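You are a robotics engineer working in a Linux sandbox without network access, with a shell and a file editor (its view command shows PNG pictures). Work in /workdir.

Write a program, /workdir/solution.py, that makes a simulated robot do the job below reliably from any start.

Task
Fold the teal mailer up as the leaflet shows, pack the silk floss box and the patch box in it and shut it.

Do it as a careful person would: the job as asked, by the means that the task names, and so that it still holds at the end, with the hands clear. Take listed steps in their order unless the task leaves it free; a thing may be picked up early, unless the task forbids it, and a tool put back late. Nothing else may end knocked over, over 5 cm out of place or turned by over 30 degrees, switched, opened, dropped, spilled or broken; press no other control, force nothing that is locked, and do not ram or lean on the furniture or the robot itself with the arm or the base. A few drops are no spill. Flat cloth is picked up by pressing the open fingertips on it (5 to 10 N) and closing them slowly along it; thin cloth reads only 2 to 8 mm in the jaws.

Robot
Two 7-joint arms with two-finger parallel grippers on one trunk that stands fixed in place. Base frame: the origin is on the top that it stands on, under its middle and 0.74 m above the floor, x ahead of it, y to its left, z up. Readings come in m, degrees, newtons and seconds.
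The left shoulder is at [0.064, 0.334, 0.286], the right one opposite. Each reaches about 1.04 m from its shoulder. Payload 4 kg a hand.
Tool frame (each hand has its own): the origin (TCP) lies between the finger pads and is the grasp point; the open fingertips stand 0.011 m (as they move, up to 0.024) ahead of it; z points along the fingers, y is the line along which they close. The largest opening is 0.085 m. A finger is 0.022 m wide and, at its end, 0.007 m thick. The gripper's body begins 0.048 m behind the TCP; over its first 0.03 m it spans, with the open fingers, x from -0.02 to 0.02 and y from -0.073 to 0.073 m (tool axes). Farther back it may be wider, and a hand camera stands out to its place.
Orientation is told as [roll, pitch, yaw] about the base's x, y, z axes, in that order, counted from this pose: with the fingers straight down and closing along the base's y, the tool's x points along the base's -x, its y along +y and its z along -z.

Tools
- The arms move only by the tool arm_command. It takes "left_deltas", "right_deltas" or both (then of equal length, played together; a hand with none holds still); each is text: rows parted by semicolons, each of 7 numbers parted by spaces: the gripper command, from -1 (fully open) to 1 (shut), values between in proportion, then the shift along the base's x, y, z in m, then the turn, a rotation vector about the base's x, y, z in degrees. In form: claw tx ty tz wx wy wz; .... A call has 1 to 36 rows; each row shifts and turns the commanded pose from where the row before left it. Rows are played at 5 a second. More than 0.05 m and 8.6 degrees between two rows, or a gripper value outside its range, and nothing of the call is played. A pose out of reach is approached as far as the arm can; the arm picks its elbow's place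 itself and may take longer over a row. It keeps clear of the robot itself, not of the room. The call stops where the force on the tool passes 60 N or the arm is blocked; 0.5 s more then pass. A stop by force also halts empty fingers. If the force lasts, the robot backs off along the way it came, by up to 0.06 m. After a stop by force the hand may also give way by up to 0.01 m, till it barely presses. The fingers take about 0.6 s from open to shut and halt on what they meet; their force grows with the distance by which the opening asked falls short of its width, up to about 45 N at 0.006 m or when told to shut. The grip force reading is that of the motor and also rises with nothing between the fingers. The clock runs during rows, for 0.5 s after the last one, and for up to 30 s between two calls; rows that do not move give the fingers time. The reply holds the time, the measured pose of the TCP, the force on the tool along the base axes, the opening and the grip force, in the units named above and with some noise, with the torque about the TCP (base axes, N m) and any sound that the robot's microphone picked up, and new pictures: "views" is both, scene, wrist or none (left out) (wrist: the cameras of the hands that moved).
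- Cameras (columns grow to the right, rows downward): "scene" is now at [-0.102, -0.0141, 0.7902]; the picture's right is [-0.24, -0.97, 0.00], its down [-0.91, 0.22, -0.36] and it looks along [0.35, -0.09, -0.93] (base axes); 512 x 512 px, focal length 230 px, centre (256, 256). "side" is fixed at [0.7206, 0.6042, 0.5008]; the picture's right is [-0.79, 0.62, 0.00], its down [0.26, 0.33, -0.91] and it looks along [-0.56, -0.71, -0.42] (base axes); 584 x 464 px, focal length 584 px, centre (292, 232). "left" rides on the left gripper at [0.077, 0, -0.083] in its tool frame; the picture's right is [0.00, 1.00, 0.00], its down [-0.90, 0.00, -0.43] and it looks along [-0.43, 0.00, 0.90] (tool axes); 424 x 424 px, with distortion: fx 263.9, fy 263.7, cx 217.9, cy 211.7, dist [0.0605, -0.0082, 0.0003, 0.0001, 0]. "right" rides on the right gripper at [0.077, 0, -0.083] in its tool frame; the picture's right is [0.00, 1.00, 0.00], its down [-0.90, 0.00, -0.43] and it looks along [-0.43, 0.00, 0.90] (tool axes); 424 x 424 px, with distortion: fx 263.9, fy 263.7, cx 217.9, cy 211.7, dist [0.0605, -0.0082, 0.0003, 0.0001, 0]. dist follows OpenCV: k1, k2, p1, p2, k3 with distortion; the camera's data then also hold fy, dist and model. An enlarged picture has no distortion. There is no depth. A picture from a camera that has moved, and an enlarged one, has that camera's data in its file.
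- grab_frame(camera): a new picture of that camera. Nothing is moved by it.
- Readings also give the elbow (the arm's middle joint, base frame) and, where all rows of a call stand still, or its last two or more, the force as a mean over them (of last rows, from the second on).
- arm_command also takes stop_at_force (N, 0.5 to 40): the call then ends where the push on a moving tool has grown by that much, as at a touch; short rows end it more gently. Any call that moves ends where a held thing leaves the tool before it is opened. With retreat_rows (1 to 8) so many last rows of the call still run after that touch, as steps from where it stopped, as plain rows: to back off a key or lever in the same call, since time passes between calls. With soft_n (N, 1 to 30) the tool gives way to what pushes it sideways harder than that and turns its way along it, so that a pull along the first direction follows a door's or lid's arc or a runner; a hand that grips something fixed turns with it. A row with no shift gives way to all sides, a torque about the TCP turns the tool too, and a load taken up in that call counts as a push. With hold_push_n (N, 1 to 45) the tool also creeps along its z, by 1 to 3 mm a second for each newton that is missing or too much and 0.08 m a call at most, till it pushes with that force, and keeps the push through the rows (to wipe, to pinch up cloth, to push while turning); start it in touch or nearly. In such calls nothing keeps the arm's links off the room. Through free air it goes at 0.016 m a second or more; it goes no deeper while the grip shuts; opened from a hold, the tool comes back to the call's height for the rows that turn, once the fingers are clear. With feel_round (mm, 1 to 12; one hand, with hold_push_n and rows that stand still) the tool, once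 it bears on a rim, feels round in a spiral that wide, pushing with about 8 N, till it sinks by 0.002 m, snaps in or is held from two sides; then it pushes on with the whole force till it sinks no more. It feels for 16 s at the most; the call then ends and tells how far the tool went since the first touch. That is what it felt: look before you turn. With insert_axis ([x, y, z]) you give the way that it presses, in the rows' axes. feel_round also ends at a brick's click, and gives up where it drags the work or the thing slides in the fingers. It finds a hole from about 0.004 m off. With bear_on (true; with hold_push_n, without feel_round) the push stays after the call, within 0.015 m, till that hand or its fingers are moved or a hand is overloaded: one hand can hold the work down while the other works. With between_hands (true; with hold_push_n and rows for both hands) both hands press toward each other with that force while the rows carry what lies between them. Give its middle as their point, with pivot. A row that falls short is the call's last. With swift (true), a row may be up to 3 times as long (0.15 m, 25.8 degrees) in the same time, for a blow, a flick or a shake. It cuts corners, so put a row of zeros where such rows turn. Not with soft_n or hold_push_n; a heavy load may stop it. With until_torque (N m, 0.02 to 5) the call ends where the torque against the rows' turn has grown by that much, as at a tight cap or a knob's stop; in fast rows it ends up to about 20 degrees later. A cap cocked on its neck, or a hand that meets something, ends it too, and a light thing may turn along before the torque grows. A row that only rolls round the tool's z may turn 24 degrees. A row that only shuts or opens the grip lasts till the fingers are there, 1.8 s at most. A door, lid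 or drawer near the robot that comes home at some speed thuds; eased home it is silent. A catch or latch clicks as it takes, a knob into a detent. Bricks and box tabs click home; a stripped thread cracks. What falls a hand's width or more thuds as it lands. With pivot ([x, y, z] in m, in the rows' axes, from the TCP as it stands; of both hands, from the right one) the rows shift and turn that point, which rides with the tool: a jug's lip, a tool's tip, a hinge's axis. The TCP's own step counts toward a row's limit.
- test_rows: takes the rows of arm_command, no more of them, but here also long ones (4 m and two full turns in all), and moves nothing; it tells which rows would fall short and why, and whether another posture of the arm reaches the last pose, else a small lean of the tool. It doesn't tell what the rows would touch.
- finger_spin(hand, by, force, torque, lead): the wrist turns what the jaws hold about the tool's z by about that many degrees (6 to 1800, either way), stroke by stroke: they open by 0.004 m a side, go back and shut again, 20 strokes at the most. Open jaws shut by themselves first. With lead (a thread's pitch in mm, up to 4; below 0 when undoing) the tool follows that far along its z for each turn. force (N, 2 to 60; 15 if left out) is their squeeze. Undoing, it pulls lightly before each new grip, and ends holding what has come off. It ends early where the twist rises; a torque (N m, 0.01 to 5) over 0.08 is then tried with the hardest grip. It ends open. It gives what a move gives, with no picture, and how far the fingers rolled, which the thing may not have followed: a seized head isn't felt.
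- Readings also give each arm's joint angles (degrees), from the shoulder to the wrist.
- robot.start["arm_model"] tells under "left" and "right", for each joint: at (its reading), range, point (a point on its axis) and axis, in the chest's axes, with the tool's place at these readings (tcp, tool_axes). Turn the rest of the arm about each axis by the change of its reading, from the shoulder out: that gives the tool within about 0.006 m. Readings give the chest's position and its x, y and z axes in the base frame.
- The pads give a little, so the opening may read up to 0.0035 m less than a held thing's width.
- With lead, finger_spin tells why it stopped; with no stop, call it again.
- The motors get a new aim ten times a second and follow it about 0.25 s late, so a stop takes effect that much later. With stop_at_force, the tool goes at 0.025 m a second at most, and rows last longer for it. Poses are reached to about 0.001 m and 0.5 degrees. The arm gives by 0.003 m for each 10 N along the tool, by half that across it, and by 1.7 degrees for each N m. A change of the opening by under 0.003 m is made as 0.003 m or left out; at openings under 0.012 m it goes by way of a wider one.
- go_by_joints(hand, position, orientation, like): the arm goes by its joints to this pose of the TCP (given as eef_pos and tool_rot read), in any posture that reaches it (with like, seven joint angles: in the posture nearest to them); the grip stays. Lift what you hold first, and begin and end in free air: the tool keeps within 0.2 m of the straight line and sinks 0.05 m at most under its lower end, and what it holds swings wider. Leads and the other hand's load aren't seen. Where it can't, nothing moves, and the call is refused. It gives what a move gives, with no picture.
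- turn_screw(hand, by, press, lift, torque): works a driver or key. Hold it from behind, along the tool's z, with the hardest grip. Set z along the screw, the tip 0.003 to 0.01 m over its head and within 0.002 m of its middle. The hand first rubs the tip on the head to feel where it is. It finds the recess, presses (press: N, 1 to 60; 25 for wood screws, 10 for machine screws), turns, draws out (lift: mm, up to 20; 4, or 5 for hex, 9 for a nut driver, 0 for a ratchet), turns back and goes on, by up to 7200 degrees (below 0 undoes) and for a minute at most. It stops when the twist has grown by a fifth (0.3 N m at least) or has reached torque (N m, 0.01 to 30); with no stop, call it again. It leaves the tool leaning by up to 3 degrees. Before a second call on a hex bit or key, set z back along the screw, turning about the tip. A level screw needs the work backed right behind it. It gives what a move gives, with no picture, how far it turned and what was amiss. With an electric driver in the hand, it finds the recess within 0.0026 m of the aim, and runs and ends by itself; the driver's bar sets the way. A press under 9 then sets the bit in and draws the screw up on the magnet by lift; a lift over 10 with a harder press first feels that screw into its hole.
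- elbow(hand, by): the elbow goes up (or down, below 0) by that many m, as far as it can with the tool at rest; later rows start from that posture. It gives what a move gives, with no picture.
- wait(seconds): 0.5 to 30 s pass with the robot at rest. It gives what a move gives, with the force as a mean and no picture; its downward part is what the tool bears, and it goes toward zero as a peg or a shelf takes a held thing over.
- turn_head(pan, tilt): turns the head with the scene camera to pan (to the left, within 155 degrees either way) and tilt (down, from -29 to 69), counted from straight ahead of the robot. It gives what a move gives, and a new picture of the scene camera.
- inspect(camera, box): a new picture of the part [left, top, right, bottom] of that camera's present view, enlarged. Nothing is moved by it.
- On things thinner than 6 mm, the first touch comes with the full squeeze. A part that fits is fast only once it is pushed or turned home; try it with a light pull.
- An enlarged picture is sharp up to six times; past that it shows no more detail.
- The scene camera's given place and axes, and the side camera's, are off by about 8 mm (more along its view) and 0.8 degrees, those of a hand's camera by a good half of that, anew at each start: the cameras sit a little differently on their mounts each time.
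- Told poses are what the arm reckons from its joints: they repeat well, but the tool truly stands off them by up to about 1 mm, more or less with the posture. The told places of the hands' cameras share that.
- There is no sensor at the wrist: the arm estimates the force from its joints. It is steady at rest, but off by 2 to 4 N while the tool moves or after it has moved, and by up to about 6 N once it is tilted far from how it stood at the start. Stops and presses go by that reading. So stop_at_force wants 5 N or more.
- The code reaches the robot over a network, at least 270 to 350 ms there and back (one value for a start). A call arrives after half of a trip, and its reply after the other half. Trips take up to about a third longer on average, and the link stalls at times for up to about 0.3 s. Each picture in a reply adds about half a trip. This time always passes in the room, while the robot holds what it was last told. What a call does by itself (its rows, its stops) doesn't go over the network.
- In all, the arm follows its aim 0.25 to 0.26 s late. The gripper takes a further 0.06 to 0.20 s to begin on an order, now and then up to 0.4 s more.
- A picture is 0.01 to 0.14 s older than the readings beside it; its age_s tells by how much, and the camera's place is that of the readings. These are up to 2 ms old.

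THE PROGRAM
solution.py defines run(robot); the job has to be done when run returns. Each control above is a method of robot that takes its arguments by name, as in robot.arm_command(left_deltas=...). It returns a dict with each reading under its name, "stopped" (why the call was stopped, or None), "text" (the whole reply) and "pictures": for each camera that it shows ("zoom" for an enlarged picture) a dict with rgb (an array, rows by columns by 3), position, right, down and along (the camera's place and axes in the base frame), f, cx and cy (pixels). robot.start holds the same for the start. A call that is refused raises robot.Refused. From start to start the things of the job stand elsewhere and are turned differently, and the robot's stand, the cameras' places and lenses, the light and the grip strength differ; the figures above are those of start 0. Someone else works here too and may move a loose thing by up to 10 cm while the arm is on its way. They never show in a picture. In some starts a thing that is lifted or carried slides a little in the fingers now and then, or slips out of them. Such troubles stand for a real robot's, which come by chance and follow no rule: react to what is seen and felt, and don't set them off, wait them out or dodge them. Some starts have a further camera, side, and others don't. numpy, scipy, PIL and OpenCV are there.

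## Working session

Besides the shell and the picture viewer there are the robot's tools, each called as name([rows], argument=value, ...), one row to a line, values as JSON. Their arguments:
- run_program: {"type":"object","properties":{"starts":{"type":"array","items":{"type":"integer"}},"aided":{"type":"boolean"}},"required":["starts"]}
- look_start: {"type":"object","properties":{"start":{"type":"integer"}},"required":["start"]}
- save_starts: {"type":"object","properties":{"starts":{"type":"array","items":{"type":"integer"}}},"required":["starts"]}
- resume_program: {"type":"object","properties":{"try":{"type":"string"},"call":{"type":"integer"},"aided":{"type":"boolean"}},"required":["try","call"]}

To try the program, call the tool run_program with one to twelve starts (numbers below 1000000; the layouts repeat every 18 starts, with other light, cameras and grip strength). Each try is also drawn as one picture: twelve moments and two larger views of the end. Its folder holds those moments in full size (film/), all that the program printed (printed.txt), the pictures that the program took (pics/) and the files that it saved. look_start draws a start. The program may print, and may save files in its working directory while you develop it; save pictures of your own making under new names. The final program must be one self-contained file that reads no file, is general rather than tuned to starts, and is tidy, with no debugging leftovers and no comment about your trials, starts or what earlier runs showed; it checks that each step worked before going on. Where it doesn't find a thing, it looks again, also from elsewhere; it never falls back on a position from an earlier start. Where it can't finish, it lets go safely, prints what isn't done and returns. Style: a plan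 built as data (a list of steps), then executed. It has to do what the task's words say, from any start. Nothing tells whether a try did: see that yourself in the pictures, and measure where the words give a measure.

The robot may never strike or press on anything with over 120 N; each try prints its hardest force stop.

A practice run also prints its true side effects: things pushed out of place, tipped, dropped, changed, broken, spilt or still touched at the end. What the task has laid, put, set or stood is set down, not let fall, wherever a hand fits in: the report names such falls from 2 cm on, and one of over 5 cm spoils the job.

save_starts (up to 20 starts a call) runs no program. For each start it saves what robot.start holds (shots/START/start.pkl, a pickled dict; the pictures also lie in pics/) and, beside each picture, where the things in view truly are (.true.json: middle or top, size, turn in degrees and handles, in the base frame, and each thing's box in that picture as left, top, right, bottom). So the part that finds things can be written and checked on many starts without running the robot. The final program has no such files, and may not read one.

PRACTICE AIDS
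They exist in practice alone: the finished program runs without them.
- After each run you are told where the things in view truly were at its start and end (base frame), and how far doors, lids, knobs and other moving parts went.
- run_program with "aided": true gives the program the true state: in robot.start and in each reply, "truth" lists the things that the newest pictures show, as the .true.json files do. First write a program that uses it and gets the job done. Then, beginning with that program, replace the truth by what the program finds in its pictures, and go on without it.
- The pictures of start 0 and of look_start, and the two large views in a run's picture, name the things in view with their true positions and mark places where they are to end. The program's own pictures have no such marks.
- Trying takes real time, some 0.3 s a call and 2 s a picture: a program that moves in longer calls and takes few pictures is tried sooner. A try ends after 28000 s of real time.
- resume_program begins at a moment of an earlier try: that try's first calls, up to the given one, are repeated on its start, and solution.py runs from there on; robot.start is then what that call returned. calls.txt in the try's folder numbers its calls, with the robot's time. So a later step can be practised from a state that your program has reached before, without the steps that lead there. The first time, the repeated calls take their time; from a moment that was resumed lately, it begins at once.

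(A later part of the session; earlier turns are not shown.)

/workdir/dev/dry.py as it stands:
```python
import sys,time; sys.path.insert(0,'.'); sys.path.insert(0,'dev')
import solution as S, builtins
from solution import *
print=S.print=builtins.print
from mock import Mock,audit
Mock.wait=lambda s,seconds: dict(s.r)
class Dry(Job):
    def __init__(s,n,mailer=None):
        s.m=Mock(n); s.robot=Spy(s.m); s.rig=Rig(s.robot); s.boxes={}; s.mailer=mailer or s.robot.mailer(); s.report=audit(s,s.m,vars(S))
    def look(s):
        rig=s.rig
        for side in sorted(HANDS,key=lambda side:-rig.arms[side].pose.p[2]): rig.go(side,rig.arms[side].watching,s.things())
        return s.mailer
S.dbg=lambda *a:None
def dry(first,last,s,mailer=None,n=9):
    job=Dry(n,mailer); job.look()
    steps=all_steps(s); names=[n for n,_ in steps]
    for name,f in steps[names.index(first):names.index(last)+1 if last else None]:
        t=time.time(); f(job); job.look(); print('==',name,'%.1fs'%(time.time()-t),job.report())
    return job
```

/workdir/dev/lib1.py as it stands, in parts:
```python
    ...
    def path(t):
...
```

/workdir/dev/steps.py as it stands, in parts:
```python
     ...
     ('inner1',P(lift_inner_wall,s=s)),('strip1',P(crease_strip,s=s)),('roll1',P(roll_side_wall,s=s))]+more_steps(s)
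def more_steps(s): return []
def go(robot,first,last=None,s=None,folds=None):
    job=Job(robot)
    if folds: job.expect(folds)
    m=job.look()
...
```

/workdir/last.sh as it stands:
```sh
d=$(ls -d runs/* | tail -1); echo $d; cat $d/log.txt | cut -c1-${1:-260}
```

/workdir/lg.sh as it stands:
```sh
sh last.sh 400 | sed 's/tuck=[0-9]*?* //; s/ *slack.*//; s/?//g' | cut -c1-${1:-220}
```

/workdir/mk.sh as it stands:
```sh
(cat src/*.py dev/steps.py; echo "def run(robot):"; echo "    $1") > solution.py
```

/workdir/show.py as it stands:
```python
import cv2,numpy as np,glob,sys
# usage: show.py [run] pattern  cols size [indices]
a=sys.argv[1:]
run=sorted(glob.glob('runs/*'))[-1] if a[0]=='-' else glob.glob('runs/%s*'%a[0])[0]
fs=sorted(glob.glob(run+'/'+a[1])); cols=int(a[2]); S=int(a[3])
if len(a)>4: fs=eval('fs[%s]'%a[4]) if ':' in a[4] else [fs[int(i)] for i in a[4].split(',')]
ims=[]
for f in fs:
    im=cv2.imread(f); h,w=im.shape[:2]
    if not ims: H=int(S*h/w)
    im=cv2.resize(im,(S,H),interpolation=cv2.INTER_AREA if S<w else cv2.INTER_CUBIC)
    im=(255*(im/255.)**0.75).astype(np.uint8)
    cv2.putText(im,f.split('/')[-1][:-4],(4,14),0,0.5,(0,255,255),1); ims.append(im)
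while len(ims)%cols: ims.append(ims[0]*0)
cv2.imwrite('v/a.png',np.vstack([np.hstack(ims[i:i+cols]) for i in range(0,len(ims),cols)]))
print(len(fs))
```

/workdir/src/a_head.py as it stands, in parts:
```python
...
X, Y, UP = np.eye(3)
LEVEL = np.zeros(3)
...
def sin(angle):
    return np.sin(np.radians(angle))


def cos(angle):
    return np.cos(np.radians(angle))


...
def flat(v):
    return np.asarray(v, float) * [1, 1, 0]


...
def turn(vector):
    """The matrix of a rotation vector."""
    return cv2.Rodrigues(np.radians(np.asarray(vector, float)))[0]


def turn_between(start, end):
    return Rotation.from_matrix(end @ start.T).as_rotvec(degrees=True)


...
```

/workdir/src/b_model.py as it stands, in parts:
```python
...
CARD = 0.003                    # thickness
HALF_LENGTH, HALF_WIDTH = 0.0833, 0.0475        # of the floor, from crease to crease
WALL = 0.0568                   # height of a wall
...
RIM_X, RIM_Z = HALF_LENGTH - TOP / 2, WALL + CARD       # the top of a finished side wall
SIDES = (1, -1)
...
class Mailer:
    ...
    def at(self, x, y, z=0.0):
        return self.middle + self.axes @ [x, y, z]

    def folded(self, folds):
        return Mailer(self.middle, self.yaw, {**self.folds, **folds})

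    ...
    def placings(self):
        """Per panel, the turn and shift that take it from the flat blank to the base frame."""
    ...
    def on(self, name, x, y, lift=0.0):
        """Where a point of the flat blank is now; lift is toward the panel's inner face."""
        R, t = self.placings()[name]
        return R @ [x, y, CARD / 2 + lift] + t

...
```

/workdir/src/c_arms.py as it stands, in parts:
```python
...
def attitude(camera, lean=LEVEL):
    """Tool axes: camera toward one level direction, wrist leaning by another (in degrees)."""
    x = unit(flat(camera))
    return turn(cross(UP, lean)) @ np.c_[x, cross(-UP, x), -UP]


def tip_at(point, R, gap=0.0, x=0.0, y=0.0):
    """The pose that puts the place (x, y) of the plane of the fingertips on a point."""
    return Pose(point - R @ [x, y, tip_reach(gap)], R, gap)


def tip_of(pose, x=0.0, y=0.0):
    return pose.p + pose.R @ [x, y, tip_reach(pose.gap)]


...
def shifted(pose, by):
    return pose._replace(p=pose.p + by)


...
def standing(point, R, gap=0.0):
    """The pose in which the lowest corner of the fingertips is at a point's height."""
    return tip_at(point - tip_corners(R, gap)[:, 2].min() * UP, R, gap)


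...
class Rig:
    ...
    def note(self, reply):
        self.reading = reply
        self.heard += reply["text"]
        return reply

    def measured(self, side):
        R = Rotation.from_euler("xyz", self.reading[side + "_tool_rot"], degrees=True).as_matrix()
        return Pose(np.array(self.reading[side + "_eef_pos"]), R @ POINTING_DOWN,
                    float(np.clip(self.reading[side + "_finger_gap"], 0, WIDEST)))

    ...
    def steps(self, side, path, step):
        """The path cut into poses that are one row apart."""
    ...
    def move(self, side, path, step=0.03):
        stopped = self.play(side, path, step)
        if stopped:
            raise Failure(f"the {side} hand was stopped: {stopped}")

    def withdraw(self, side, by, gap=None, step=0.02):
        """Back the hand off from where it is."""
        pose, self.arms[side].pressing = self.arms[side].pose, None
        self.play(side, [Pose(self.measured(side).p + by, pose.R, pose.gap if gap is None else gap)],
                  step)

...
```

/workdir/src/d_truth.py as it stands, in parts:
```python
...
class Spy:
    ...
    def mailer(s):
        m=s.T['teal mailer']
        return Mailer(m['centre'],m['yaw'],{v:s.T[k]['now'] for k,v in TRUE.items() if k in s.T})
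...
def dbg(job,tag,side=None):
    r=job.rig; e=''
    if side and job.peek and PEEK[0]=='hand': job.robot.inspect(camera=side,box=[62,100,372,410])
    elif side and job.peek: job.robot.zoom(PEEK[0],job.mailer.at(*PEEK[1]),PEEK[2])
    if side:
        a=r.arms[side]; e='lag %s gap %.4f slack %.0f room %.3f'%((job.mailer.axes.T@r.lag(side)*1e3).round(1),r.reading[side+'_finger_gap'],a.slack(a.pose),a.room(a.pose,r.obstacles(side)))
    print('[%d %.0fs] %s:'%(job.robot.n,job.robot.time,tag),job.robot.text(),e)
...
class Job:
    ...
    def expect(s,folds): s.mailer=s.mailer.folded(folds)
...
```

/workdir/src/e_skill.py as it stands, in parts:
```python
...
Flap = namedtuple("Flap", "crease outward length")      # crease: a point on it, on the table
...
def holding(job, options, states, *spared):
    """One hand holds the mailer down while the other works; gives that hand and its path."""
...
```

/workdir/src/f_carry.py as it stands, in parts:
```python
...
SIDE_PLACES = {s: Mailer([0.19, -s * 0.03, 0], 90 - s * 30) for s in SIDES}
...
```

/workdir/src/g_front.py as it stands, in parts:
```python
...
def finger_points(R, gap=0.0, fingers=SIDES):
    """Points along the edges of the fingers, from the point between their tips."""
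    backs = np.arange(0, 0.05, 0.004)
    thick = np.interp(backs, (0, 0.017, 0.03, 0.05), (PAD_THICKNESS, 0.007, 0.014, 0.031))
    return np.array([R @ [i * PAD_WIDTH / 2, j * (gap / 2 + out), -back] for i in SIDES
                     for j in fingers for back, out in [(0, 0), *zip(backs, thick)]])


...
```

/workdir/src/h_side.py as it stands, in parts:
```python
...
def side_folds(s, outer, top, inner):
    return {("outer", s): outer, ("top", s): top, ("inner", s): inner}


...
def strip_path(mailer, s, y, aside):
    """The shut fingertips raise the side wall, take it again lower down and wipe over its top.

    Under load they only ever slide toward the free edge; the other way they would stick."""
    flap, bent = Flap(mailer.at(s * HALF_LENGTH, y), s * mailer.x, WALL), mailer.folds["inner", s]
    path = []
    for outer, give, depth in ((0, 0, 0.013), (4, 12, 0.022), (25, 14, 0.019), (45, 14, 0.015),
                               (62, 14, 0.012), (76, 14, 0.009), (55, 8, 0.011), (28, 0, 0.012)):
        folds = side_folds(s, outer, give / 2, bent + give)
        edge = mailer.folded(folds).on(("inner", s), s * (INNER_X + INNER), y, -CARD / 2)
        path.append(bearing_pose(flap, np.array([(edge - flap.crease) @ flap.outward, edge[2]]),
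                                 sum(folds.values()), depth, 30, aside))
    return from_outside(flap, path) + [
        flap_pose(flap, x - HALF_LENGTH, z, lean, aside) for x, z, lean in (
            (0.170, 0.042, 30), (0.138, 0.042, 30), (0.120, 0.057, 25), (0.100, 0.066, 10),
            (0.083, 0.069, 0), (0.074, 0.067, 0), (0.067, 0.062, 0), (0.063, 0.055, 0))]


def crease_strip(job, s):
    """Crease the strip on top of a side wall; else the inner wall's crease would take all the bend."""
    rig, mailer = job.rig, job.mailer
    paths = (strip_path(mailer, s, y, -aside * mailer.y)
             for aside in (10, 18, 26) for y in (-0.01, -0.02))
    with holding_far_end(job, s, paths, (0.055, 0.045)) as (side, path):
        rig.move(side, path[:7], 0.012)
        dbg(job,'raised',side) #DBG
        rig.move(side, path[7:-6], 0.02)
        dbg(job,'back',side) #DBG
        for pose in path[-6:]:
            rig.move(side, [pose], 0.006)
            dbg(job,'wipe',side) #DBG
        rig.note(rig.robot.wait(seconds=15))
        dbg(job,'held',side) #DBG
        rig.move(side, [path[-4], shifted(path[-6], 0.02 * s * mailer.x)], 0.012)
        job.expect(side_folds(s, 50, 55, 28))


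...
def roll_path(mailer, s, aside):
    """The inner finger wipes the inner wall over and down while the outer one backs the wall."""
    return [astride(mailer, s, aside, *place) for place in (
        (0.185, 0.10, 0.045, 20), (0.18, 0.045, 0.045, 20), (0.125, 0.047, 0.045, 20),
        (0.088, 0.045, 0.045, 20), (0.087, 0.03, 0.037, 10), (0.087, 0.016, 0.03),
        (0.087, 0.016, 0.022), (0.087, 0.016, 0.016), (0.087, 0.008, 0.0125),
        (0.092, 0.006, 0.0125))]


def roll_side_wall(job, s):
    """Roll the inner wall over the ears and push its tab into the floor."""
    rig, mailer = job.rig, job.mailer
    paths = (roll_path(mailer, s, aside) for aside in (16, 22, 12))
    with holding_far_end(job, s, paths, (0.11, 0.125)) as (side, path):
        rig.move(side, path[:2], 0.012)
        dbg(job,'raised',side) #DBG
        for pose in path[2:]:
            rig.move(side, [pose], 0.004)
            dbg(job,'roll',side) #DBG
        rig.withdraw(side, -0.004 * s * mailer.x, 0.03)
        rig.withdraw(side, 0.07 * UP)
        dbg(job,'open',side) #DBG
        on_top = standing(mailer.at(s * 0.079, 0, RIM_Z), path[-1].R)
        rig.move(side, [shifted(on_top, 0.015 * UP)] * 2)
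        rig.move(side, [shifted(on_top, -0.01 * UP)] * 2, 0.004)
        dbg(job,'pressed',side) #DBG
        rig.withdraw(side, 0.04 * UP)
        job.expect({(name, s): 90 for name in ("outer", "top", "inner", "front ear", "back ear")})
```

View /workdir/v/a.png

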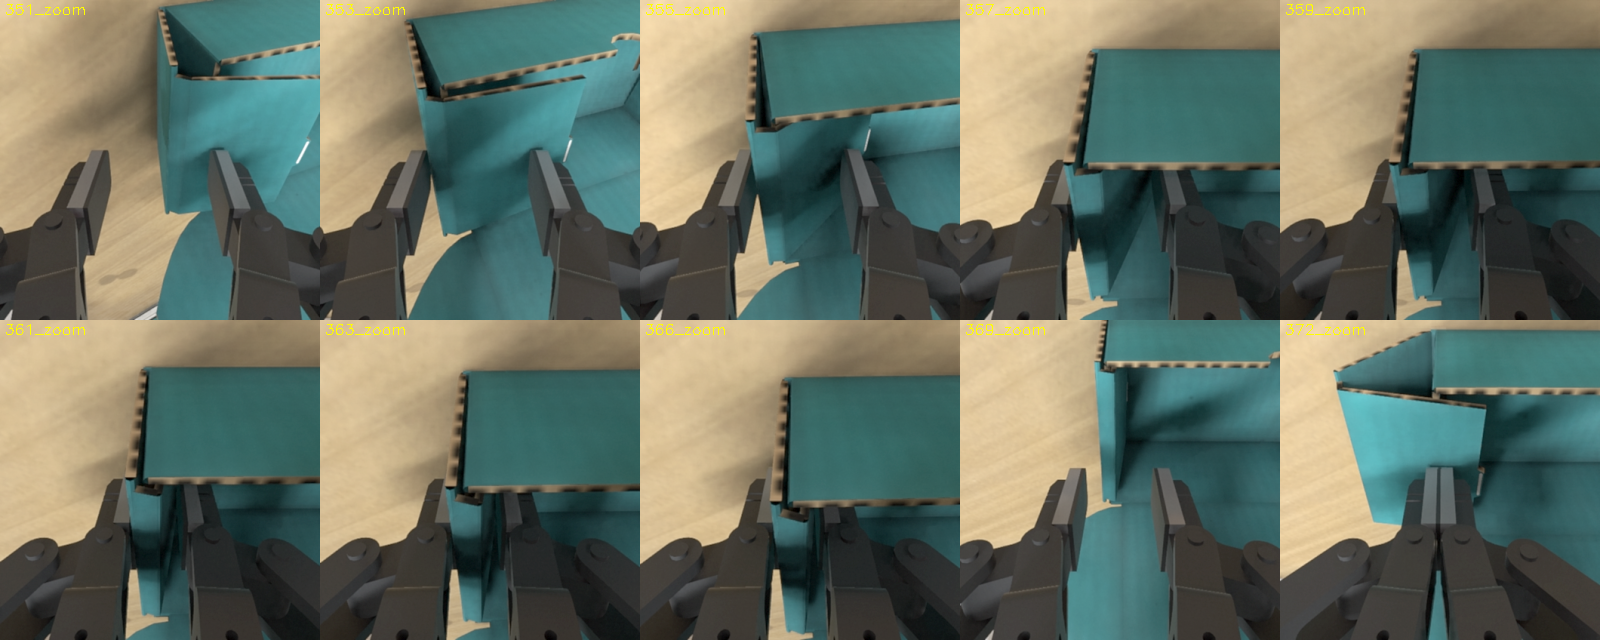

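```bash
cd /workdir; python3 - <<'E'
s=open('src/h_side.py').read()
s=s.replace('''(0.087, 0.03, 0.037, 10), (0.087, 0.016, 0.03),
        (0.087, 0.016, 0.022), (0.087, 0.016, 0.016), (0.087, 0.008, 0.0125),
        (0.092, 0.006, 0.0125))]''','''(0.087, 0.03, 0.037, 10), (0.087, 0.005, 0.032),
        (0.085, 0.007, 0.016), (0.085, 0.008, 0), (0.086, 0.008, 0.0125),
        (0.090, 0.008, 0.0125), (0.093, 0.008, 0.0125))]''').replace("rig.move(side, [pose], 0.004)\n            dbg(job,'roll'","rig.move(side, [pose]*2, 0.004)\n            dbg(job,'roll'")
open('src/h_side.py','w').write(s)
E
sh mk.sh "PEEK[0]='hand'; go(robot,'roll2','roll2',s=-1,folds={'back':87,'tuck':25,'front':90,**side_folds(1,50,52,27),**{(e,s):86 for e in('front ear','back ear') for s in SIDES}})"
```

```text
(no output)
```

resume_program(try="070_start9", call=288, aided=true)

```text
start 9: the program ran to its end; ended at 656 s after 43 calls; force stops 0; side effects: none; picture: runs/073_start9/film.png
truly, at the start (base frame, m): teal mailer middle [0.107, 0.148, 0.002], turned -175.0 degrees; silk floss box middle [0.166, -0.272, 0.008], turned -117.0 degrees; teal mailer inside top [0.107, 0.144, 0.003], turned -175.0 degrees; patch box middle [0.184, 0.39, 0.008], turned -107.0 degrees; teal mailer left inner wall middle [0.281, 0.162, 0.002], turned to -0.0 degrees (shut 90.0, open 0.0); teal mailer left wall top middle [0.25, 0.159, 0.002], turned to -0.0 degrees (shut 90.0, open 0.0); teal mailer left back ear middle [0.213, 0.082, 0.002], turned to 0.0 degrees (shut 90.0, open 0.0); teal mailer left outer wall middle [0.219, 0.157, 0.002], turned to -0.0 degrees (shut 90.0, open 0.0); teal mailer left lid wing middle [0.211, 0.006, 0.002], turned to 0.0 degrees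 (shut 90.0, open 0.0); teal mailer left front ear middle [0.201, 0.23, 0.002], turned to -0.0 degrees (shut 90.0, open 0.0); teal mailer back wall middle [0.113, 0.072, 0.002], turned to -0.0 degrees (shut 90.0, open 0.0)
truly, at the end (base frame, m): teal mailer middle [0.188, -0.031, 0.002], turned 60.0 degrees; silk floss box middle [0.16, -0.281, 0.008], turned -110.0 degrees; teal mailer inside top [0.185, -0.029, 0.003], turned 60.0 degrees; patch box middle [0.184, 0.39, 0.008], turned -107.0 degrees; teal mailer tuck flap middle [0.155, -0.012, 0.173], turned to 24.6 degrees (shut 90.0, open 0.0); teal mailer right lid wing middle [0.193, 0.073, 0.104], turned to 0.4 degrees (shut 90.0, open 0.0); teal mailer left lid wing middle [0.099, -0.087, 0.104], turned to 1.1 degrees (shut 90.0, open 0.0); teal mailer right wall top middle [0.229, 0.038, 0.058], turned to 94.9 degrees (shut 90.0, open 0.0); teal mailer lid middle [0.146, -0.007, 0.104], turned to 1.2 degrees (shut 90.0, open 0.0); teal mailer left front ear middle [0.17, -0.117, 0.029], turned to 81.4 degrees (shut 90.0, open 0.0); teal mailer front wall middle [0.229, -0.055, 0.03], turned to 89.9 degrees (shut 90.0, open 0.0); teal mailer right outer wall middle [0.231, 0.041, 0.03], turned to 89.5 degrees (shut 90.0, open 0.0); teal mailer right back ear middle [0.205, 0.052, 0.029], turned to 89.4 degrees (shut 90.0, open 0.0); teal mailer right inner wall middle [0.227, 0.035, 0.03], turned to 84.3 degrees (shut 90.0, open 0.0); teal mailer left back ear middle [0.123, -0.088, 0.029], turned to 85.3 degrees (shut 90.0, open 0.0); teal mailer left outer wall middle [0.132, -0.128, 0.002], turned to -0.0 degrees (shut 90.0, open 0.0)
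truly, parts that move: teal mailer left inner wall turns from 90 (shut) to 0 (open) degrees: -0 at the start, -0 to -0 on the way, -0 at the end; teal mailer left wall top turns from 90 (shut) to 0 (open) degrees: -0 at the start, -0 to 1 on the way, 1 at the end; teal mailer left back ear turns from 90 (shut) to 0 (open) degrees: 0 at the start, 0 to 85.3 on the way, 85.3 at the end; teal mailer left outer wall turns from 90 (shut) to 0 (open) degrees: -0 at the start, -0.1 to 0.3 on the way, -0 at the end; teal mailer left lid wing turns from 90 (shut) to 0 (open) degrees: 0 at the start, 0 to 1.1 on the way, 1.1 at the end; teal mailer left front ear turns from 90 (shut) to 0 (open) degrees: -0 at the start, -0 to 81.4 on the way, 81.4 at the end; teal mailer back wall turns from 90 (shut) to 0 (open) degrees: -0 at the start, -0 to 88.5 on the way, 88.5 at the end; teal mailer right lid wing turns from 90 (shut) to 0 (open) degrees: 0.4 at the start, 0.4 to 0.4 on the way, 0.4 at the end
```

```bash
cd /workdir; sh last.sh 400 | sed 's/tuck=[0-9]*?* //; s/ *slack.*//; s/?//g' | cut -c1-200
```

```text
runs/073_start9
== roll2 7
hold right [-0.1354  0.0036  0.0072] [-0.44  0.   -0.9 ] [-0.4 -0.9  0.2] work [ 0.1639 -0.      0.1122] [-0.4  -0.15 -0.9 ]
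[13 614s] raised: front=90 back=87 fe+=91 be+=87 o+=75 t+=63 i+=29 fe-=81 be-=85 | [0.188, -0.032, 0.002] 60  lag [-0.9 -0.2  0.6] gap 0.0443
[15 618s] roll: front=90 back=87 fe+=91 be+=89 o+=86 t+=63 i+=32 fe-=81 be-=85 | [0.188, -0.032, 0.002] 60  lag [ 0.  -0.1  0.1] gap 0.0448
[17 620s] roll: front=90 back=87 fe+=90 be+=89 o+=86 t+=86 i+=44 fe-=81 be-=85 | [0.188, -0.032, 0.002] 60  lag [-0.2 -0.7  0.5] gap 0.0381
[19 623s] roll: front=90 back=86 fe+=89 be+=89 o+=89 t+=98 i+=60 fe-=81 be-=85 | [0.188, -0.032, 0.002] 60  lag [-0.5 -0.6  0.5] gap 0.0321
[21 625s] roll: front=90 back=86 fe+=89 be+=89 o+=89 t+=75 i+=96 fe-=81 be-=85 | [0.188, -0.032, 0.002] 60  lag [-0.9 -0.1  0.2] gap 0.0175
[23 627s] roll: front=90 back=86 fe+=89 be+=89 o+=90 t+=70 i+=110 fe-=81 be-=85 | [0.188, -0.031, 0.002] 60  lag [-4.2  0.5 -0.3] gap 0.0092
[25 629s] roll: front=90 back=86 fe+=89 be+=89 o+=90 t+=77 i+=102 fe-=81 be-=85 | [0.188, -0.031, 0.002] 60  lag [-0.  -0.1  0.1] gap 0.0119
[27 631s] roll: front=90 back=86 fe+=89 be+=89 o+=90 t+=79 i+=101 fe-=81 be-=85 | [0.188, -0.031, 0.002] 60  lag [-1.3 -0.6  0.2] gap 0.0124
[29 633s] roll: front=90 back=86 fe+=89 be+=89 o+=90 t+=79 i+=101 fe-=81 be-=85 | [0.188, -0.031, 0.002] 60  lag [-3.8 -0.7  0.1] gap 0.0132
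[32 637s] open: front=90 back=86 fe+=89 be+=89 o+=90 t+=79 i+=100 fe-=81 be-=85 | [0.188, -0.031, 0.002] 60  lag [ 0.4 -0.8  0.5] gap 0.0300
   ! 34 ['heard: click']
[35 642s] pressed: front=90 back=86 fe+=89 be+=89 o+=90 t+=95 i+=84 fe-=81 be-=85 | [0.188, -0.031, 0.002] 60  lag [-0.8 -0.8  8.9] gap 0.0000
[37 644s] worked: front=90 back=86 fe+=89 be+=89 o+=90 t+=95 i+=84 fe-=81 be-=85 | [0.188, -0.031, 0.002] 60  lag [ 0.3 -0.1  0.3] gap 0.0000
[43 654s] done: front=90 back=88 fe+=89 be+=89 o+=90 t+=95 i+=84 fe-=81 be-=85 | [0.188, -0.031, 0.002] 60  
```

```bash
cd /workdir; python3 - <<'E'
s=open('src/h_side.py').read()
s=s.replace('''        (0.085, 0.007, 0.016), (0.085, 0.008, 0), (0.086, 0.008, 0.0125),
        (0.090, 0.008, 0.0125), (0.093, 0.008, 0.0125))]''','''        (0.086, 0.007, 0.016), (RIM_X, 0.008, 0))]''')
a=s.index("        rig.move(side, path[:2], 0.012)\n        dbg(job,'raised'"); b=s.index('        job.expect({(name, s): 90')
s=s[:a]+'''        rig.move(side, path[:2], 0.012)
        rig.move(side, path[2:] + path[-1:] * 2, 0.005)
        dbg(job,'squeezed',side) #DBG
        squeezed = rig.measured(side)
        rig.move(side, [squeezed._replace(gap=0.0125)] * 5)
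        dbg(job,'eased',side) #DBG
        rig.withdraw(side, LEVEL, 0.03)
        rig.withdraw(side, 0.07 * UP)
        on_top = standing(flat(tip_of(squeezed)) - 0.0015 * s * mailer.x + RIM_Z * UP, squeezed.R)
        rig.move(side, [shifted(on_top, 0.015 * UP)] * 3)
        rig.move(side, [shifted(on_top, -0.008 * UP)] * 2, 0.004)
        dbg(job,'pressed',side) #DBG
        rig.withdraw(side, 0.04 * UP)
'''+s[b:]
s=s.replace('''        rig.move(side, path[:7], 0.012)
        dbg(job,'raised',side) #DBG
        rig.move(side, path[7:-6], 0.02)
        dbg(job,'back',side) #DBG
        for pose in path[-6:]:
            rig.move(side, [pose], 0.006)
            dbg(job,'wipe',side) #DBG
''','''        rig.move(side, path[:-4], 0.012)
        dbg(job,'raised',side) #DBG
        rig.move(side, path[-4:], 0.005)
''')
open('src/h_side.py','w').write(s)
E
sh mk.sh "go(robot,'roll2','roll1',s=-1,folds={'back':87,'tuck':25,'front':90,**side_folds(1,50,52,27),**{(e,s):86 for e in('front ear','back ear') for s in SIDES}})"
```

```text
(no output)
```

resume_program(try="070_start9", call=288, aided=true)

```text
start 9: the program ran to its end; ended at 780 s after 94 calls; force stops 0; side effects: none; picture: runs/074_start9/film.png
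truly, at the start (base frame, m): teal mailer middle [0.107, 0.148, 0.002], turned -175.0 degrees; silk floss box middle [0.166, -0.272, 0.008], turned -117.0 degrees; teal mailer inside top [0.107, 0.144, 0.003], turned -175.0 degrees; patch box middle [0.184, 0.39, 0.008], turned -107.0 degrees; teal mailer left inner wall middle [0.281, 0.162, 0.002], turned to -0.0 degrees (shut 90.0, open 0.0); teal mailer left wall top middle [0.25, 0.159, 0.002], turned to -0.0 degrees (shut 90.0, open 0.0); teal mailer left back ear middle [0.213, 0.082, 0.002], turned to 0.0 degrees (shut 90.0, open 0.0); teal mailer left outer wall middle [0.219, 0.157, 0.002], turned to -0.0 degrees (shut 90.0, open 0.0); teal mailer left lid wing middle [0.211, 0.006, 0.002], turned to 0.0 degrees (shut 90.0, open 0.0); teal mailer left front ear middle [0.201, 0.23, 0.002], turned to -0.0 degrees (shut 90.0, open 0.0); teal mailer back wall middle [0.113, 0.072, 0.002], turned to -0.0 degrees (shut 90.0, open 0.0)
truly, at the end (base frame, m): teal mailer middle [0.191, 0.036, 0.002], turned 120.0 degrees; silk floss box middle [0.16, -0.281, 0.008], turned -110.0 degrees; teal mailer inside top [0.187, 0.034, 0.003], turned 120.0 degrees; patch box middle [0.184, 0.39, 0.008], turned -107.0 degrees; teal mailer tuck flap middle [0.161, 0.019, 0.172], turned to 25.1 degrees (shut 90.0, open 0.0); teal mailer left lid wing middle [0.198, -0.068, 0.104], turned to 1.0 degrees (shut 90.0, open 0.0); teal mailer right lid wing middle [0.105, 0.093, 0.104], turned to 0.4 degrees (shut 90.0, open 0.0); teal mailer right wall top middle [0.151, 0.105, 0.058], turned to 95.1 degrees (shut 90.0, open 0.0); teal mailer lid middle [0.151, 0.012, 0.105], turned to 1.2 degrees (shut 90.0, open 0.0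); teal mailer left wall top middle [0.231, -0.034, 0.058], turned to 94.8 degrees (shut 90.0, open 0.0); teal mailer right front ear middle [0.174, 0.118, 0.029], turned to 89.4 degrees (shut 90.0, open 0.0); teal mailer front wall middle [0.232, 0.059, 0.03], turned to 89.5 degrees (shut 90.0, open 0.0); teal mailer right outer wall middle [0.149, 0.108, 0.03], turned to 89.5 degrees (shut 90.0, open 0.0); teal mailer right inner wall middle [0.152, 0.102, 0.03], turned to 84.8 degrees (shut 90.0, open 0.0); teal mailer left outer wall middle [0.233, -0.037, 0.03], turned to 89.5 degrees (shut 90.0, open 0.0); teal mailer left back ear middle [0.208, -0.047, 0.028], turned to 89.4 degrees (shut 90.0, open 0.0)
truly, parts that move: teal mailer left inner wall turns from 90 (shut) to 0 (open) degrees: -0 at the start, -0 to 109.2 on the way, 84.5 at the end; teal mailer left wall top turns from 90 (shut) to 0 (open) degrees: -0 at the start, -0 to 94.8 on the way, 94.8 at the end; teal mailer left back ear turns from 90 (shut) to 0 (open) degrees: 0 at the start, 0 to 96.6 on the way, 89.4 at the end; teal mailer left outer wall turns from 90 (shut) to 0 (open) degrees: -0 at the start, -0.1 to 90.7 on the way, 89.5 at the end; teal mailer left lid wing turns from 90 (shut) to 0 (open) degrees: 0 at the start, 0 to 1.1 on the way, 1 at the end; teal mailer left front ear turns from 90 (shut) to 0 (open) degrees: -0 at the start, -0 to 96.4 on the way, 89.4 at the end; teal mailer back wall turns from 90 (shut) to 0 (open) degrees: -0 at the start, -0 to 90.4 on the way, 90.2 at the end; teal mailer right lid wing turns from 90 (shut) to 0 (open) degrees: 0.4 at the start, 0.4 to 0.4 on the way, 0.4 at the end
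```

```bash
cd /workdir; sh last.sh 400 | sed 's/tuck=[0-9]*?* //; s/ *slack.*//; s/?//g' | cut -c1-200; python3 show.py - 'pics/*zoom.png' 3 500 -3:
```

```text
runs/074_start9
== roll2 7
hold right [-0.1354  0.0036  0.0072] [-0.44  0.   -0.9 ] [-0.4 -0.9  0.2] work [ 0.1639 -0.      0.1122] [-0.4  -0.15 -0.9 ]
[14 619s] squeezed: front=90 back=87 fe+=90 be+=89 o+=90 t+=71 i+=109 fe-=81 be-=85 | [0.188, -0.032, 0.002] 60  lag [-0.2 -0.6 -0.3] gap 0.0092
[16 622s] eased: front=90 back=87 fe+=89 be+=89 o+=90 t+=77 i+=102 fe-=81 be-=85 | [0.188, -0.032, 0.002] 60  lag [0.1 0.1 0.2] gap 0.0119
   ! 20 ['heard: click']
[21 629s] pressed: front=90 back=87 fe+=89 be+=89 o+=90 t+=95 i+=84 fe-=81 be-=85 | [0.188, -0.032, 0.002] 60  lag [-1.2 -0.8  7. ] gap 0.0000
[23 631s] worked: front=90 back=87 fe+=89 be+=89 o+=90 t+=95 i+=84 fe-=81 be-=85 | [0.188, -0.032, 0.002] 60  lag [ 0.1 -0.3  0.5] gap 0.0000
[29 641s] done: front=90 back=88 fe+=89 be+=89 o+=90 t+=95 i+=84 fe-=81 be-=85 | [0.188, -0.032, 0.002] 60  
== draw3 29
draw right 0 0.059
[32 648s] pinched: front=90 back=89 fe+=89 be+=89 o+=90 t+=95 i+=84 fe-=81 be-=85 | [0.186, -0.031, 0.002] 60  lag [-0.3 -0.6 -0.3] gap 0.0027
[34 652s] drawn: front=90 back=90 lid=3 fe+=89 be+=89 o+=90 t+=95 i+=84 fe-=81 be-=85 | [0.193, 0.032, 0.002] 120  lag [-0.  -0.4  0.2] gap 0.0027
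[40 660s] done: front=90 back=90 fe+=89 be+=89 o+=90 t+=95 i+=84 fe-=81 be-=85 | [0.193, 0.032, 0.002] 119  
== inner1 40
hold left [-0.1169 -0.018   0.0058] [-0.35 -0.27 -0.9 ] [-0.5  0.9 -0.1] work [-0.2237 -0.022   0.03  ] [ 0.  0. -1.]
[46 678s] peak: front=90 back=90 fe+=89 be+=89 o+=90 t+=95 i+=84 fe-=81 be-=85 t-=46 i-=15 | [0.192, 0.034, 0.002] 120  lag [-0.7 -0.1  0.2] gap 0.0000
[48 680s] worked: front=90 back=90 fe+=89 be+=89 o+=90 t+=95 i+=84 fe-=81 be-=85 t-=19 | [0.192, 0.034, 0.002] 120  lag [-0.7 -0.3  0.6] gap 0.0000
[54 688s] done: front=90 back=90 fe+=89 be+=89 o+=90 t+=95 i+=84 fe-=81 be-=85 t-=19 | [0.192, 0.033, 0.002] 120  
== strip1 54
hold left [ 0.0736 -0.011   0.0625] [-0.35 -0.27 -0.9 ] [-0.5  0.9 -0.1] work [-0.2237 -0.02    0.0475] [-0.51  0.26 -0.82]
[61 710s] raised: front=90 back=90 fe+=90 be+=90 o+=90 t+=94 i+=85 fe-=88 be-=88 o-=72 t-=23 i-=3 | [0.192, 0.033, 0.003] 120 1 lag [-0.3  0.2 -0.2] gap 0.0000
[64 729s] held: front=90 back=90 fe+=90 be+=90 o+=90 t+=94 i+=85 fe-=96 be-=97 o-=91 t-=92 i-=3 | [0.19, 0.036, 0.002] 120  lag [-1.1 -0.9  3.6] gap 0.0000
[66 732s] worked: front=90 back=90 fe+=90 be+=90 o+=90 t+=94 i+=85 fe-=86 be-=97 o-=52 t-=54 i-=3 | [0.19, 0.036, 0.002] 120  lag [-0.7  0.6 -0.2] gap 0.0000
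[72 740s] done: front=90 back=90 fe+=89 be+=89 o+=90 t+=94 i+=85 fe-=86 be-=86 o-=52 t-=54 i-=3 | [0.191, 0.035, 0.002] 120  
== roll1 72
hold left [ 0.0814 -0.0051  0.0649] [-0.41 -0.14 -0.9 ] [ 0.8  0.5 -0.4] work [-0.1639 -0.      0.1122] [-0.4   0.15 -0.9 ]
[79 759s] squeezed: front=90 back=90 fe+=89 be+=89 o+=90 t+=95 i+=85 fe-=89 be-=89 o-=90 t-=71 i-=109 | [0.191, 0.035, 0.002] 120  lag [-0.5 -0.4 -0.3] gap 0.0092
[81 762s] eased: front=90 back=90 fe+=89 be+=89 o+=90 t+=95 i+=85 fe-=89 be-=89 o-=90 t-=79 i-=100 | [0.191, 0.035, 0.002] 120 1 lag [-0.6 -0.9 -0.4] gap 0.0119
   ! 85 ['heard: click']
[86 769s] pressed: front=90 back=90 fe+=89 be+=89 o+=90 t+=95 i+=85 fe-=89 be-=89 o-=90 t-=95 i-=84 | [0.191, 0.035, 0.002] 120  lag [ 0.3 -1.   6.7] gap 0.0000
[88 771s] worked: front=90 back=90 fe+=89 be+=89 o+=90 t+=95 i+=85 fe-=89 be-=89 o-=90 t-=95 i-=84 | [0.191, 0.035, 0.002] 120  lag [-0.4 -0.3 -0.3] gap 0.0000
[94 778s] done: front=90 back=90 fe+=89 be+=89 o+=90 t+=95 i+=85 fe-=89 be-=89 o-=90 t-=95 i-=84 | [0.191, 0.036, 0.002] 120  
3
```

View /workdir/v/a.png

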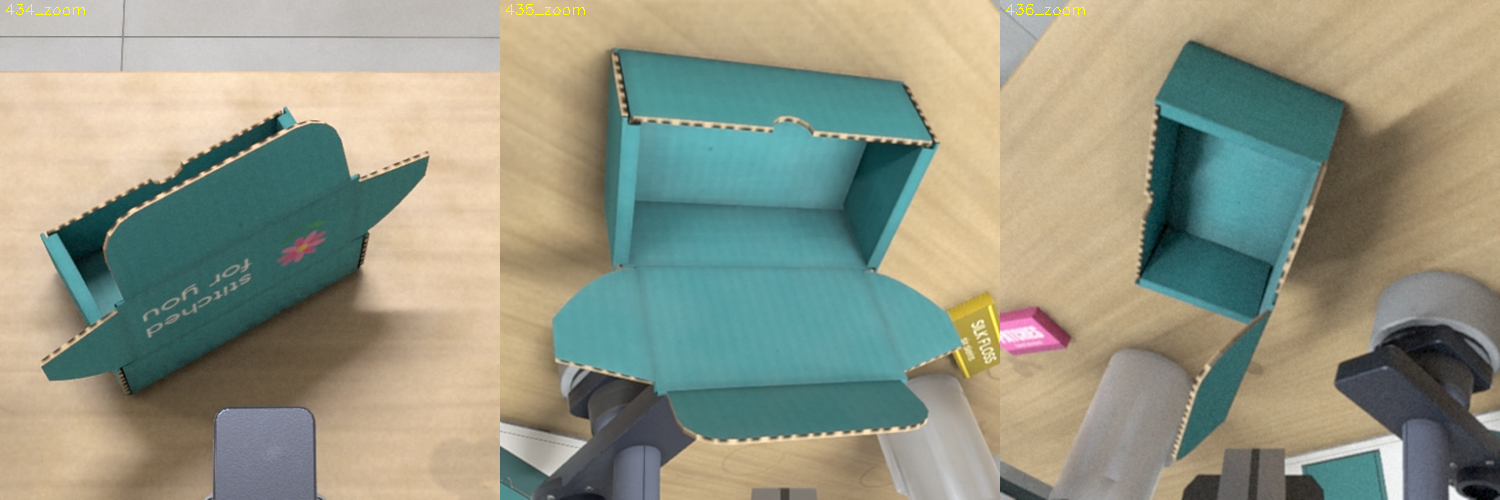

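```bash
cd /workdir; python3 - <<'E'
s=open('src/h_side.py').read()
s=s.replace('''    flap, bent = Flap(mailer.at(s * HALF_LENGTH, y), s * mailer.x, WALL), mailer.folds["inner", s]
''','''    flap = Flap(mailer.at(s * HALF_LENGTH, y), s * mailer.x, WALL)
''').replace("side_folds(s, outer, give / 2, bent + give)",'side_folds(s, outer, mailer.folds["top", s] + give / 2, mailer.folds["inner", s] + give)')
open('src/h_side.py','w').write(s)
s=open('dev/steps.py').read()
s=s.replace("def more_steps(s): return []","""def more_steps(s):
    P=partial
    return [('wing1',P(fold_wing,s=s)),('draw4',P(draw_to,goal=SIDE_PLACES[-s])),('wing2',P(fold_wing,s=-s))]
BOXED={'back':90,'tuck':25,'front':90,**{(e,s):90 for e in('front ear','back ear','outer','top','inner') for s in SIDES}}""")
open('dev/steps.py','w').write(s)
E
cat > src/i_lid.py <<'E'
# ---------------------------------------------------------------- wings, tuck flap and lid

def rim_spots(mailer, s):
    return [mailer.at(s * RIM_X, y, RIM_Z) for y in (0, -0.015)]


def wing_path(mailer, s, first, last):
    """The shut fingertips push a wing round till it lies against the lid, which gives a little."""
    path = []
    for t, lid in [(t, 9 * cos(t) - 6 * (t > 150)) for t in np.linspace(mailer.folds["wing", s], 172, 15)] + [(176, -24)]:
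        R = turn(turn_between(first, last) * np.clip(t / 110, 0, 1)) @ first
        now = mailer.folded({("wing", s): t, "lid": lid + mailer.folds["lid"]})
        inward, fingers = now.placings()["wing", s][0][:, 2], finger_points(R)
        lead = (fingers[fingers @ R[:, 2] > -0.022] @ inward).max()
        path.append(tip_at(now.on(("wing", s), s * 0.107, 0.152, -CARD / 2) - lead * inward, R))
    behind = shifted(path[0], 0.022 * mailer.y)
    return [shifted(behind, 0.06 * UP), behind] + path


def fold_wing(job, s):
    rig, mailer = job.rig, job.mailer

    def toward(slant):
        return s * cos(slant) * mailer.x - sin(slant) * mailer.y

    options = ((wing_path(mailer, s, attitude(toward(0), lean * toward(20)),
                          attitude(toward(90), 38 * toward(slant))), rim_spots(mailer, -s))
               for lean in (8, 18) for slant in (80, 65))
    with holding(job, options, [mailer]) as (side, path):
        for k in range(0,12,3):
            rig.move(side, path[k:k+3], 0.012)
            dbg(job,'wing',side) #DBG
        for pose in path[12:]:
            rig.move(side, [pose], 0.006)
            dbg(job,'wing',side) #DBG
        rig.note(rig.robot.wait(seconds=20))
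        dbg(job,'held',side) #DBG
        rig.move(side, path[-2:7:-1], 0.012)
        rig.withdraw(side, 0.015 * s * mailer.x + 0.06 * UP)
        job.expect({("wing", s): 95})


E
cat > dev/w.py <<'E'
from dry import *
dry('wing1',None,-1,SIDE_PLACES[-1].folded(BOXED))
E
sh mk.sh "go(robot,'wing1','wing2',s=-1,folds=BOXED)"; python3 dev/w.py; tail -2 runs/074_start9/calls.txt
```

```text
hold left [ 0.0736 -0.011   0.0625] [-0.35 -0.27 -0.9 ] [-0.5  0.9 -0.1] work [-0.107   0.07    0.1667] [-0.11  0.09 -0.99]
== wing1 0.4s {'slack': ((4.6), 'left', 4, (0.171, 0.106, 0.075)), 'room': (0.025, 'right', 11, (0.205, -0.02, 0.128))}
draw left 0 0.066
== draw4 0.3s {'slack': ((9.5), 'left', 21, (0.183, 0.026, 0.235)), 'room': (0.045, 'left', 24, (0.174, -0.02, 0.188))}
hold right [-0.0813 -0.0112  0.0626] [-0.5   0.28 -0.82] [-0.5 -0.9  0. ] work [0.107  0.0635 0.1664] [-0.11 -0.09 -0.99]
== wing2 0.3s {'slack': ((10.4), 'right', 29, (0.171, -0.113, 0.074)), 'room': (0.035, 'left', 36, (0.21, 0.018, 0.127))}
381 779.4 s inspect
382 779.8 s inspect
```

resume_program(try="074_start9", call=382, aided=true)

```text
start 9: the program ran to its end; ended at 935 s after 84 calls; force stops 0; side effects: none; picture: runs/075_start9/film.png
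truly, at the start (base frame, m): teal mailer middle [0.107, 0.148, 0.002], turned -175.0 degrees; silk floss box middle [0.166, -0.272, 0.008], turned -117.0 degrees; teal mailer inside top [0.107, 0.144, 0.003], turned -175.0 degrees; patch box middle [0.184, 0.39, 0.008], turned -107.0 degrees; teal mailer left inner wall middle [0.281, 0.162, 0.002], turned to -0.0 degrees (shut 90.0, open 0.0); teal mailer left wall top middle [0.25, 0.159, 0.002], turned to -0.0 degrees (shut 90.0, open 0.0); teal mailer left back ear middle [0.213, 0.082, 0.002], turned to 0.0 degrees (shut 90.0, open 0.0); teal mailer left outer wall middle [0.219, 0.157, 0.002], turned to -0.0 degrees (shut 90.0, open 0.0); teal mailer left lid wing middle [0.211, 0.006, 0.002], turned to 0.0 degrees (shut 90.0, open 0.0); teal mailer left front ear middle [0.201, 0.23, 0.002], turned to -0.0 degrees (shut 90.0, open 0.0); teal mailer back wall middle [0.113, 0.072, 0.002], turned to -0.0 degrees (shut 90.0, open 0.0)
truly, at the end (base frame, m): teal mailer middle [0.193, -0.032, 0.002], turned 61.0 degrees; silk floss box middle [0.16, -0.281, 0.008], turned -110.0 degrees; teal mailer inside top [0.189, -0.03, 0.003], turned 61.0 degrees; patch box middle [0.184, 0.39, 0.008], turned -107.0 degrees; teal mailer tuck flap middle [0.156, -0.012, 0.173], turned to 24.6 degrees (shut 90.0, open 0.0); teal mailer right lid wing middle [0.2, 0.041, 0.105], turned to 103.5 degrees (shut 90.0, open 0.0); teal mailer left lid wing middle [0.134, -0.076, 0.105], turned to 103.3 degrees (shut 90.0, open 0.0); teal mailer left wall top middle [0.154, -0.102, 0.058], turned to 94.9 degrees (shut 90.0, open 0.0); teal mailer right wall top middle [0.232, 0.038, 0.058], turned to 94.2 degrees (shut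 90.0, open 0.0); teal mailer lid middle [0.149, -0.008, 0.104], turned to -1.3 degrees (shut 90.0, open 0.0); teal mailer left front ear middle [0.177, -0.115, 0.029], turned to 89.4 degrees (shut 90.0, open 0.0); teal mailer front wall middle [0.234, -0.055, 0.03], turned to 89.7 degrees (shut 90.0, open 0.0); teal mailer left outer wall middle [0.152, -0.105, 0.03], turned to 89.5 degrees (shut 90.0, open 0.0); teal mailer left inner wall middle [0.156, -0.099, 0.03], turned to 84.4 degrees (shut 90.0, open 0.0); teal mailer right outer wall middle [0.234, 0.041, 0.03], turned to 89.5 degrees (shut 90.0, open 0.0); teal mailer right inner wall middle [0.23, 0.035, 0.03], turned to 85.1 degrees (shut 90.0, open 0.0)
truly, parts that move: teal mailer left inner wall turns from 90 (shut) to 0 (open) degrees: -0 at the start, -0 to 109.2 on the way, 84.4 at the end; teal mailer left wall top turns from 90 (shut) to 0 (open) degrees: -0 at the start, -0 to 94.9 on the way, 94.9 at the end; teal mailer left back ear turns from 90 (shut) to 0 (open) degrees: 0 at the start, 0 to 96.6 on the way, 89.4 at the end; teal mailer left outer wall turns from 90 (shut) to 0 (open) degrees: -0 at the start, -0.1 to 90.7 on the way, 89.5 at the end; teal mailer left lid wing turns from 90 (shut) to 0 (open) degrees: 0 at the start, 0 to 172 on the way, 103.3 at the end; teal mailer left front ear turns from 90 (shut) to 0 (open) degrees: -0 at the start, -0 to 96.4 on the way, 89.4 at the end; teal mailer back wall turns from 90 (shut) to 0 (open) degrees: -0 at the start, -0 to 90.4 on the way, 89.3 at the end; teal mailer right lid wing turns from 90 (shut) to 0 (open) degrees: 0.4 at the start, 0.4 to 172 on the way, 103.5 at the end
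```

```bash
cd /workdir; sed -i 's/ | cut -c1-${1:-220}/ | sed -E "s\/ [fb]e[+-]=(89|90|91)\/\/g; s\/o[+-]=(89|90) t[+-]=9[0-9] i[+-]=8[0-9]\/W\/g; s\/front=(89|90) \/\/" | cut -c1-${1:-220}/; s/s\/tuck=\[0-9\]\*?\* \/\/; //' lg.sh; cat lg.sh; sh lg.sh
```

```text
sh last.sh 400 | sed 's/ *slack.*//; s/?//g' | sed -E "s/ [fb]e[+-]=(89|90|91)//g; s/o[+-]=(89|90) t[+-]=9[0-9] i[+-]=8[0-9]/W/g; s/front=(89|90) //" | cut -c1-${1:-220}
runs/075_start9
== wing1 7
hold left [ 0.0736 -0.011   0.0625] [-0.35 -0.27 -0.9 ] [-0.5  0.9 -0.1] work [-0.1071  0.068   0.1665] [-0.11  0.09 -0.99]
[13 798s] wing: back=90 lid=9 tuck=25 W W w-=13 | [0.193, 0.036, 0.002] 121 1 lag [-1.8  0.3 -0.2] gap 0.0000
[15 800s] wing: back=90 lid=9 tuck=25 W W w-=40 | [0.194, 0.036, 0.003] 122 1 lag [-2.1  0.9  0. ] gap 0.0000
[17 803s] wing: back=90 lid=9 tuck=25 W W w-=84 | [0.194, 0.036, 0.005] 122 2 lag [-1.8  0.6  0.2] gap 0.0000
[19 805s] wing: back=90 tuck=25 W W w-=124 | [0.193, 0.036, 0.007] 122 4 lag [-1.7 -0.2  0.4] gap 0.0000
[21 807s] wing: back=90 lid=-2 tuck=25 W W w-=136 | [0.193, 0.036, 0.007] 122 4 lag [-1.6 -0.2  0.1] gap 0.0000
[23 809s] wing: back=90 lid=-3 tuck=25 W W w-=148 | [0.192, 0.036, 0.006] 121 3 lag [-1.5  0.   0.4] gap 0.0000
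[25 811s] wing: back=90 lid=-5 tuck=25 W W w-=168 | [0.192, 0.035, 0.005] 121 3 lag [-0.9 -0.3  0.6] gap 0.0000
[27 812s] wing: back=90 lid=-8 tuck=25 W W w-=172 | [0.191, 0.035, 0.005] 121 2 lag [-1.7  0.4  0.4] gap 0.0000
[29 814s] wing: back=85 lid=-13 tuck=25 W W w-=172 | [0.189, 0.034, 0.004] 119 2 lag [-1.9 -1.2  0.1] gap 0.0000
[31 836s] held: back=85 lid=-8 tuck=25 W W w-=172 | [0.185, 0.033, 0.003] 116 1 lag [-1.  -0.1  0.3] gap 0.0000
[34 841s] worked: back=89 tuck=25 W W w-=104 | [0.185, 0.033, 0.003] 116 1 lag [ 0.2  0.8 -0.3] gap 0.0000
[40 850s] done: back=89 tuck=25 W W w-=103 | [0.185, 0.034, 0.002] 116  
== draw4 40
draw left 0 0.065
[43 858s] pinched: back=89 tuck=24 W W w-=103 | [0.185, 0.034, 0.002] 116  lag [-0.7  0.4  0. ] gap 0.0027
[45 862s] drawn: back=90 lid=2 tuck=25 W W w-=103 | [0.194, -0.032, 0.002] 60  lag [-0.8  0.4  0.2] gap 0.0027
[51 868s] done: back=90 tuck=25 W W w-=103 | [0.194, -0.032, 0.002] 60  
== wing2 51
hold right [-0.0813 -0.0112  0.0626] [-0.5   0.28 -0.82] [-0.5 -0.9  0. ] work [0.107  0.0617 0.1661] [-0.11 -0.09 -0.99]
[57 882s] wing: back=90 lid=11 tuck=25 W w+=17 W w-=103 | [0.197, -0.032, 0.002] 58 1 lag [0.5 0.1 0.4] gap 0.0000
[59 884s] wing: back=90 lid=10 tuck=25 W w+=49 W w-=103 | [0.198, -0.032, 0.003] 58 1 lag [ 0.  -0.4 -0.1] gap 0.0000
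[61 887s] wing: back=90 lid=10 tuck=25 W w+=89 W w-=103 | [0.198, -0.033, 0.004] 57 2 lag [-0.1 -0.5  0.4] gap 0.0000
[63 890s] wing: back=90 tuck=25 W w+=124 W w-=103 | [0.198, -0.032, 0.005] 57 2 lag [-0.  -1.2  0.3] gap 0.0000
[65 891s] wing: back=90 tuck=25 W w+=135 W w-=103 | [0.197, -0.032, 0.005] 58 2 lag [-0.4 -1.1  0.5] gap 0.0000
[67 893s] wing: back=90 lid=-2 tuck=25 W w+=147 W w-=103 | [0.197, -0.032, 0.005] 58 2 lag [-0.1 -0.5  0. ] gap 0.0000
[69 895s] wing: back=90 lid=-4 tuck=25 W w+=164 W w-=103 | [0.197, -0.032, 0.004] 58 2 lag [-0.4 -0.6  0.2] gap 0.0000
[71 897s] wing: back=90 lid=-6 tuck=25 W w+=172 W w-=103 | [0.196, -0.032, 0.004] 58 2 lag [-0.  -0.7  0.4] gap 0.0000
[73 898s] wing: back=90 lid=-12 tuck=25 W w+=172 W w-=103 | [0.196, -0.031, 0.004] 59 2 lag [ 0.1 -1.4  0.7] gap 0.0000
[75 920s] held: back=90 lid=-8 tuck=25 W w+=172 W w-=103 | [0.192, -0.03, 0.003] 61 1 lag [ 0.  -1.3  0.7] gap 0.0000
[78 925s] worked: back=89 tuck=25 W w+=104 W w-=103 | [0.192, -0.03, 0.003] 61 1 lag [-0.2 -1.1  0.6] gap 0.0000
[84 933s] done: back=89 tuck=25 W w+=104 W w-=103 | [0.193, -0.032, 0.002] 61  
```

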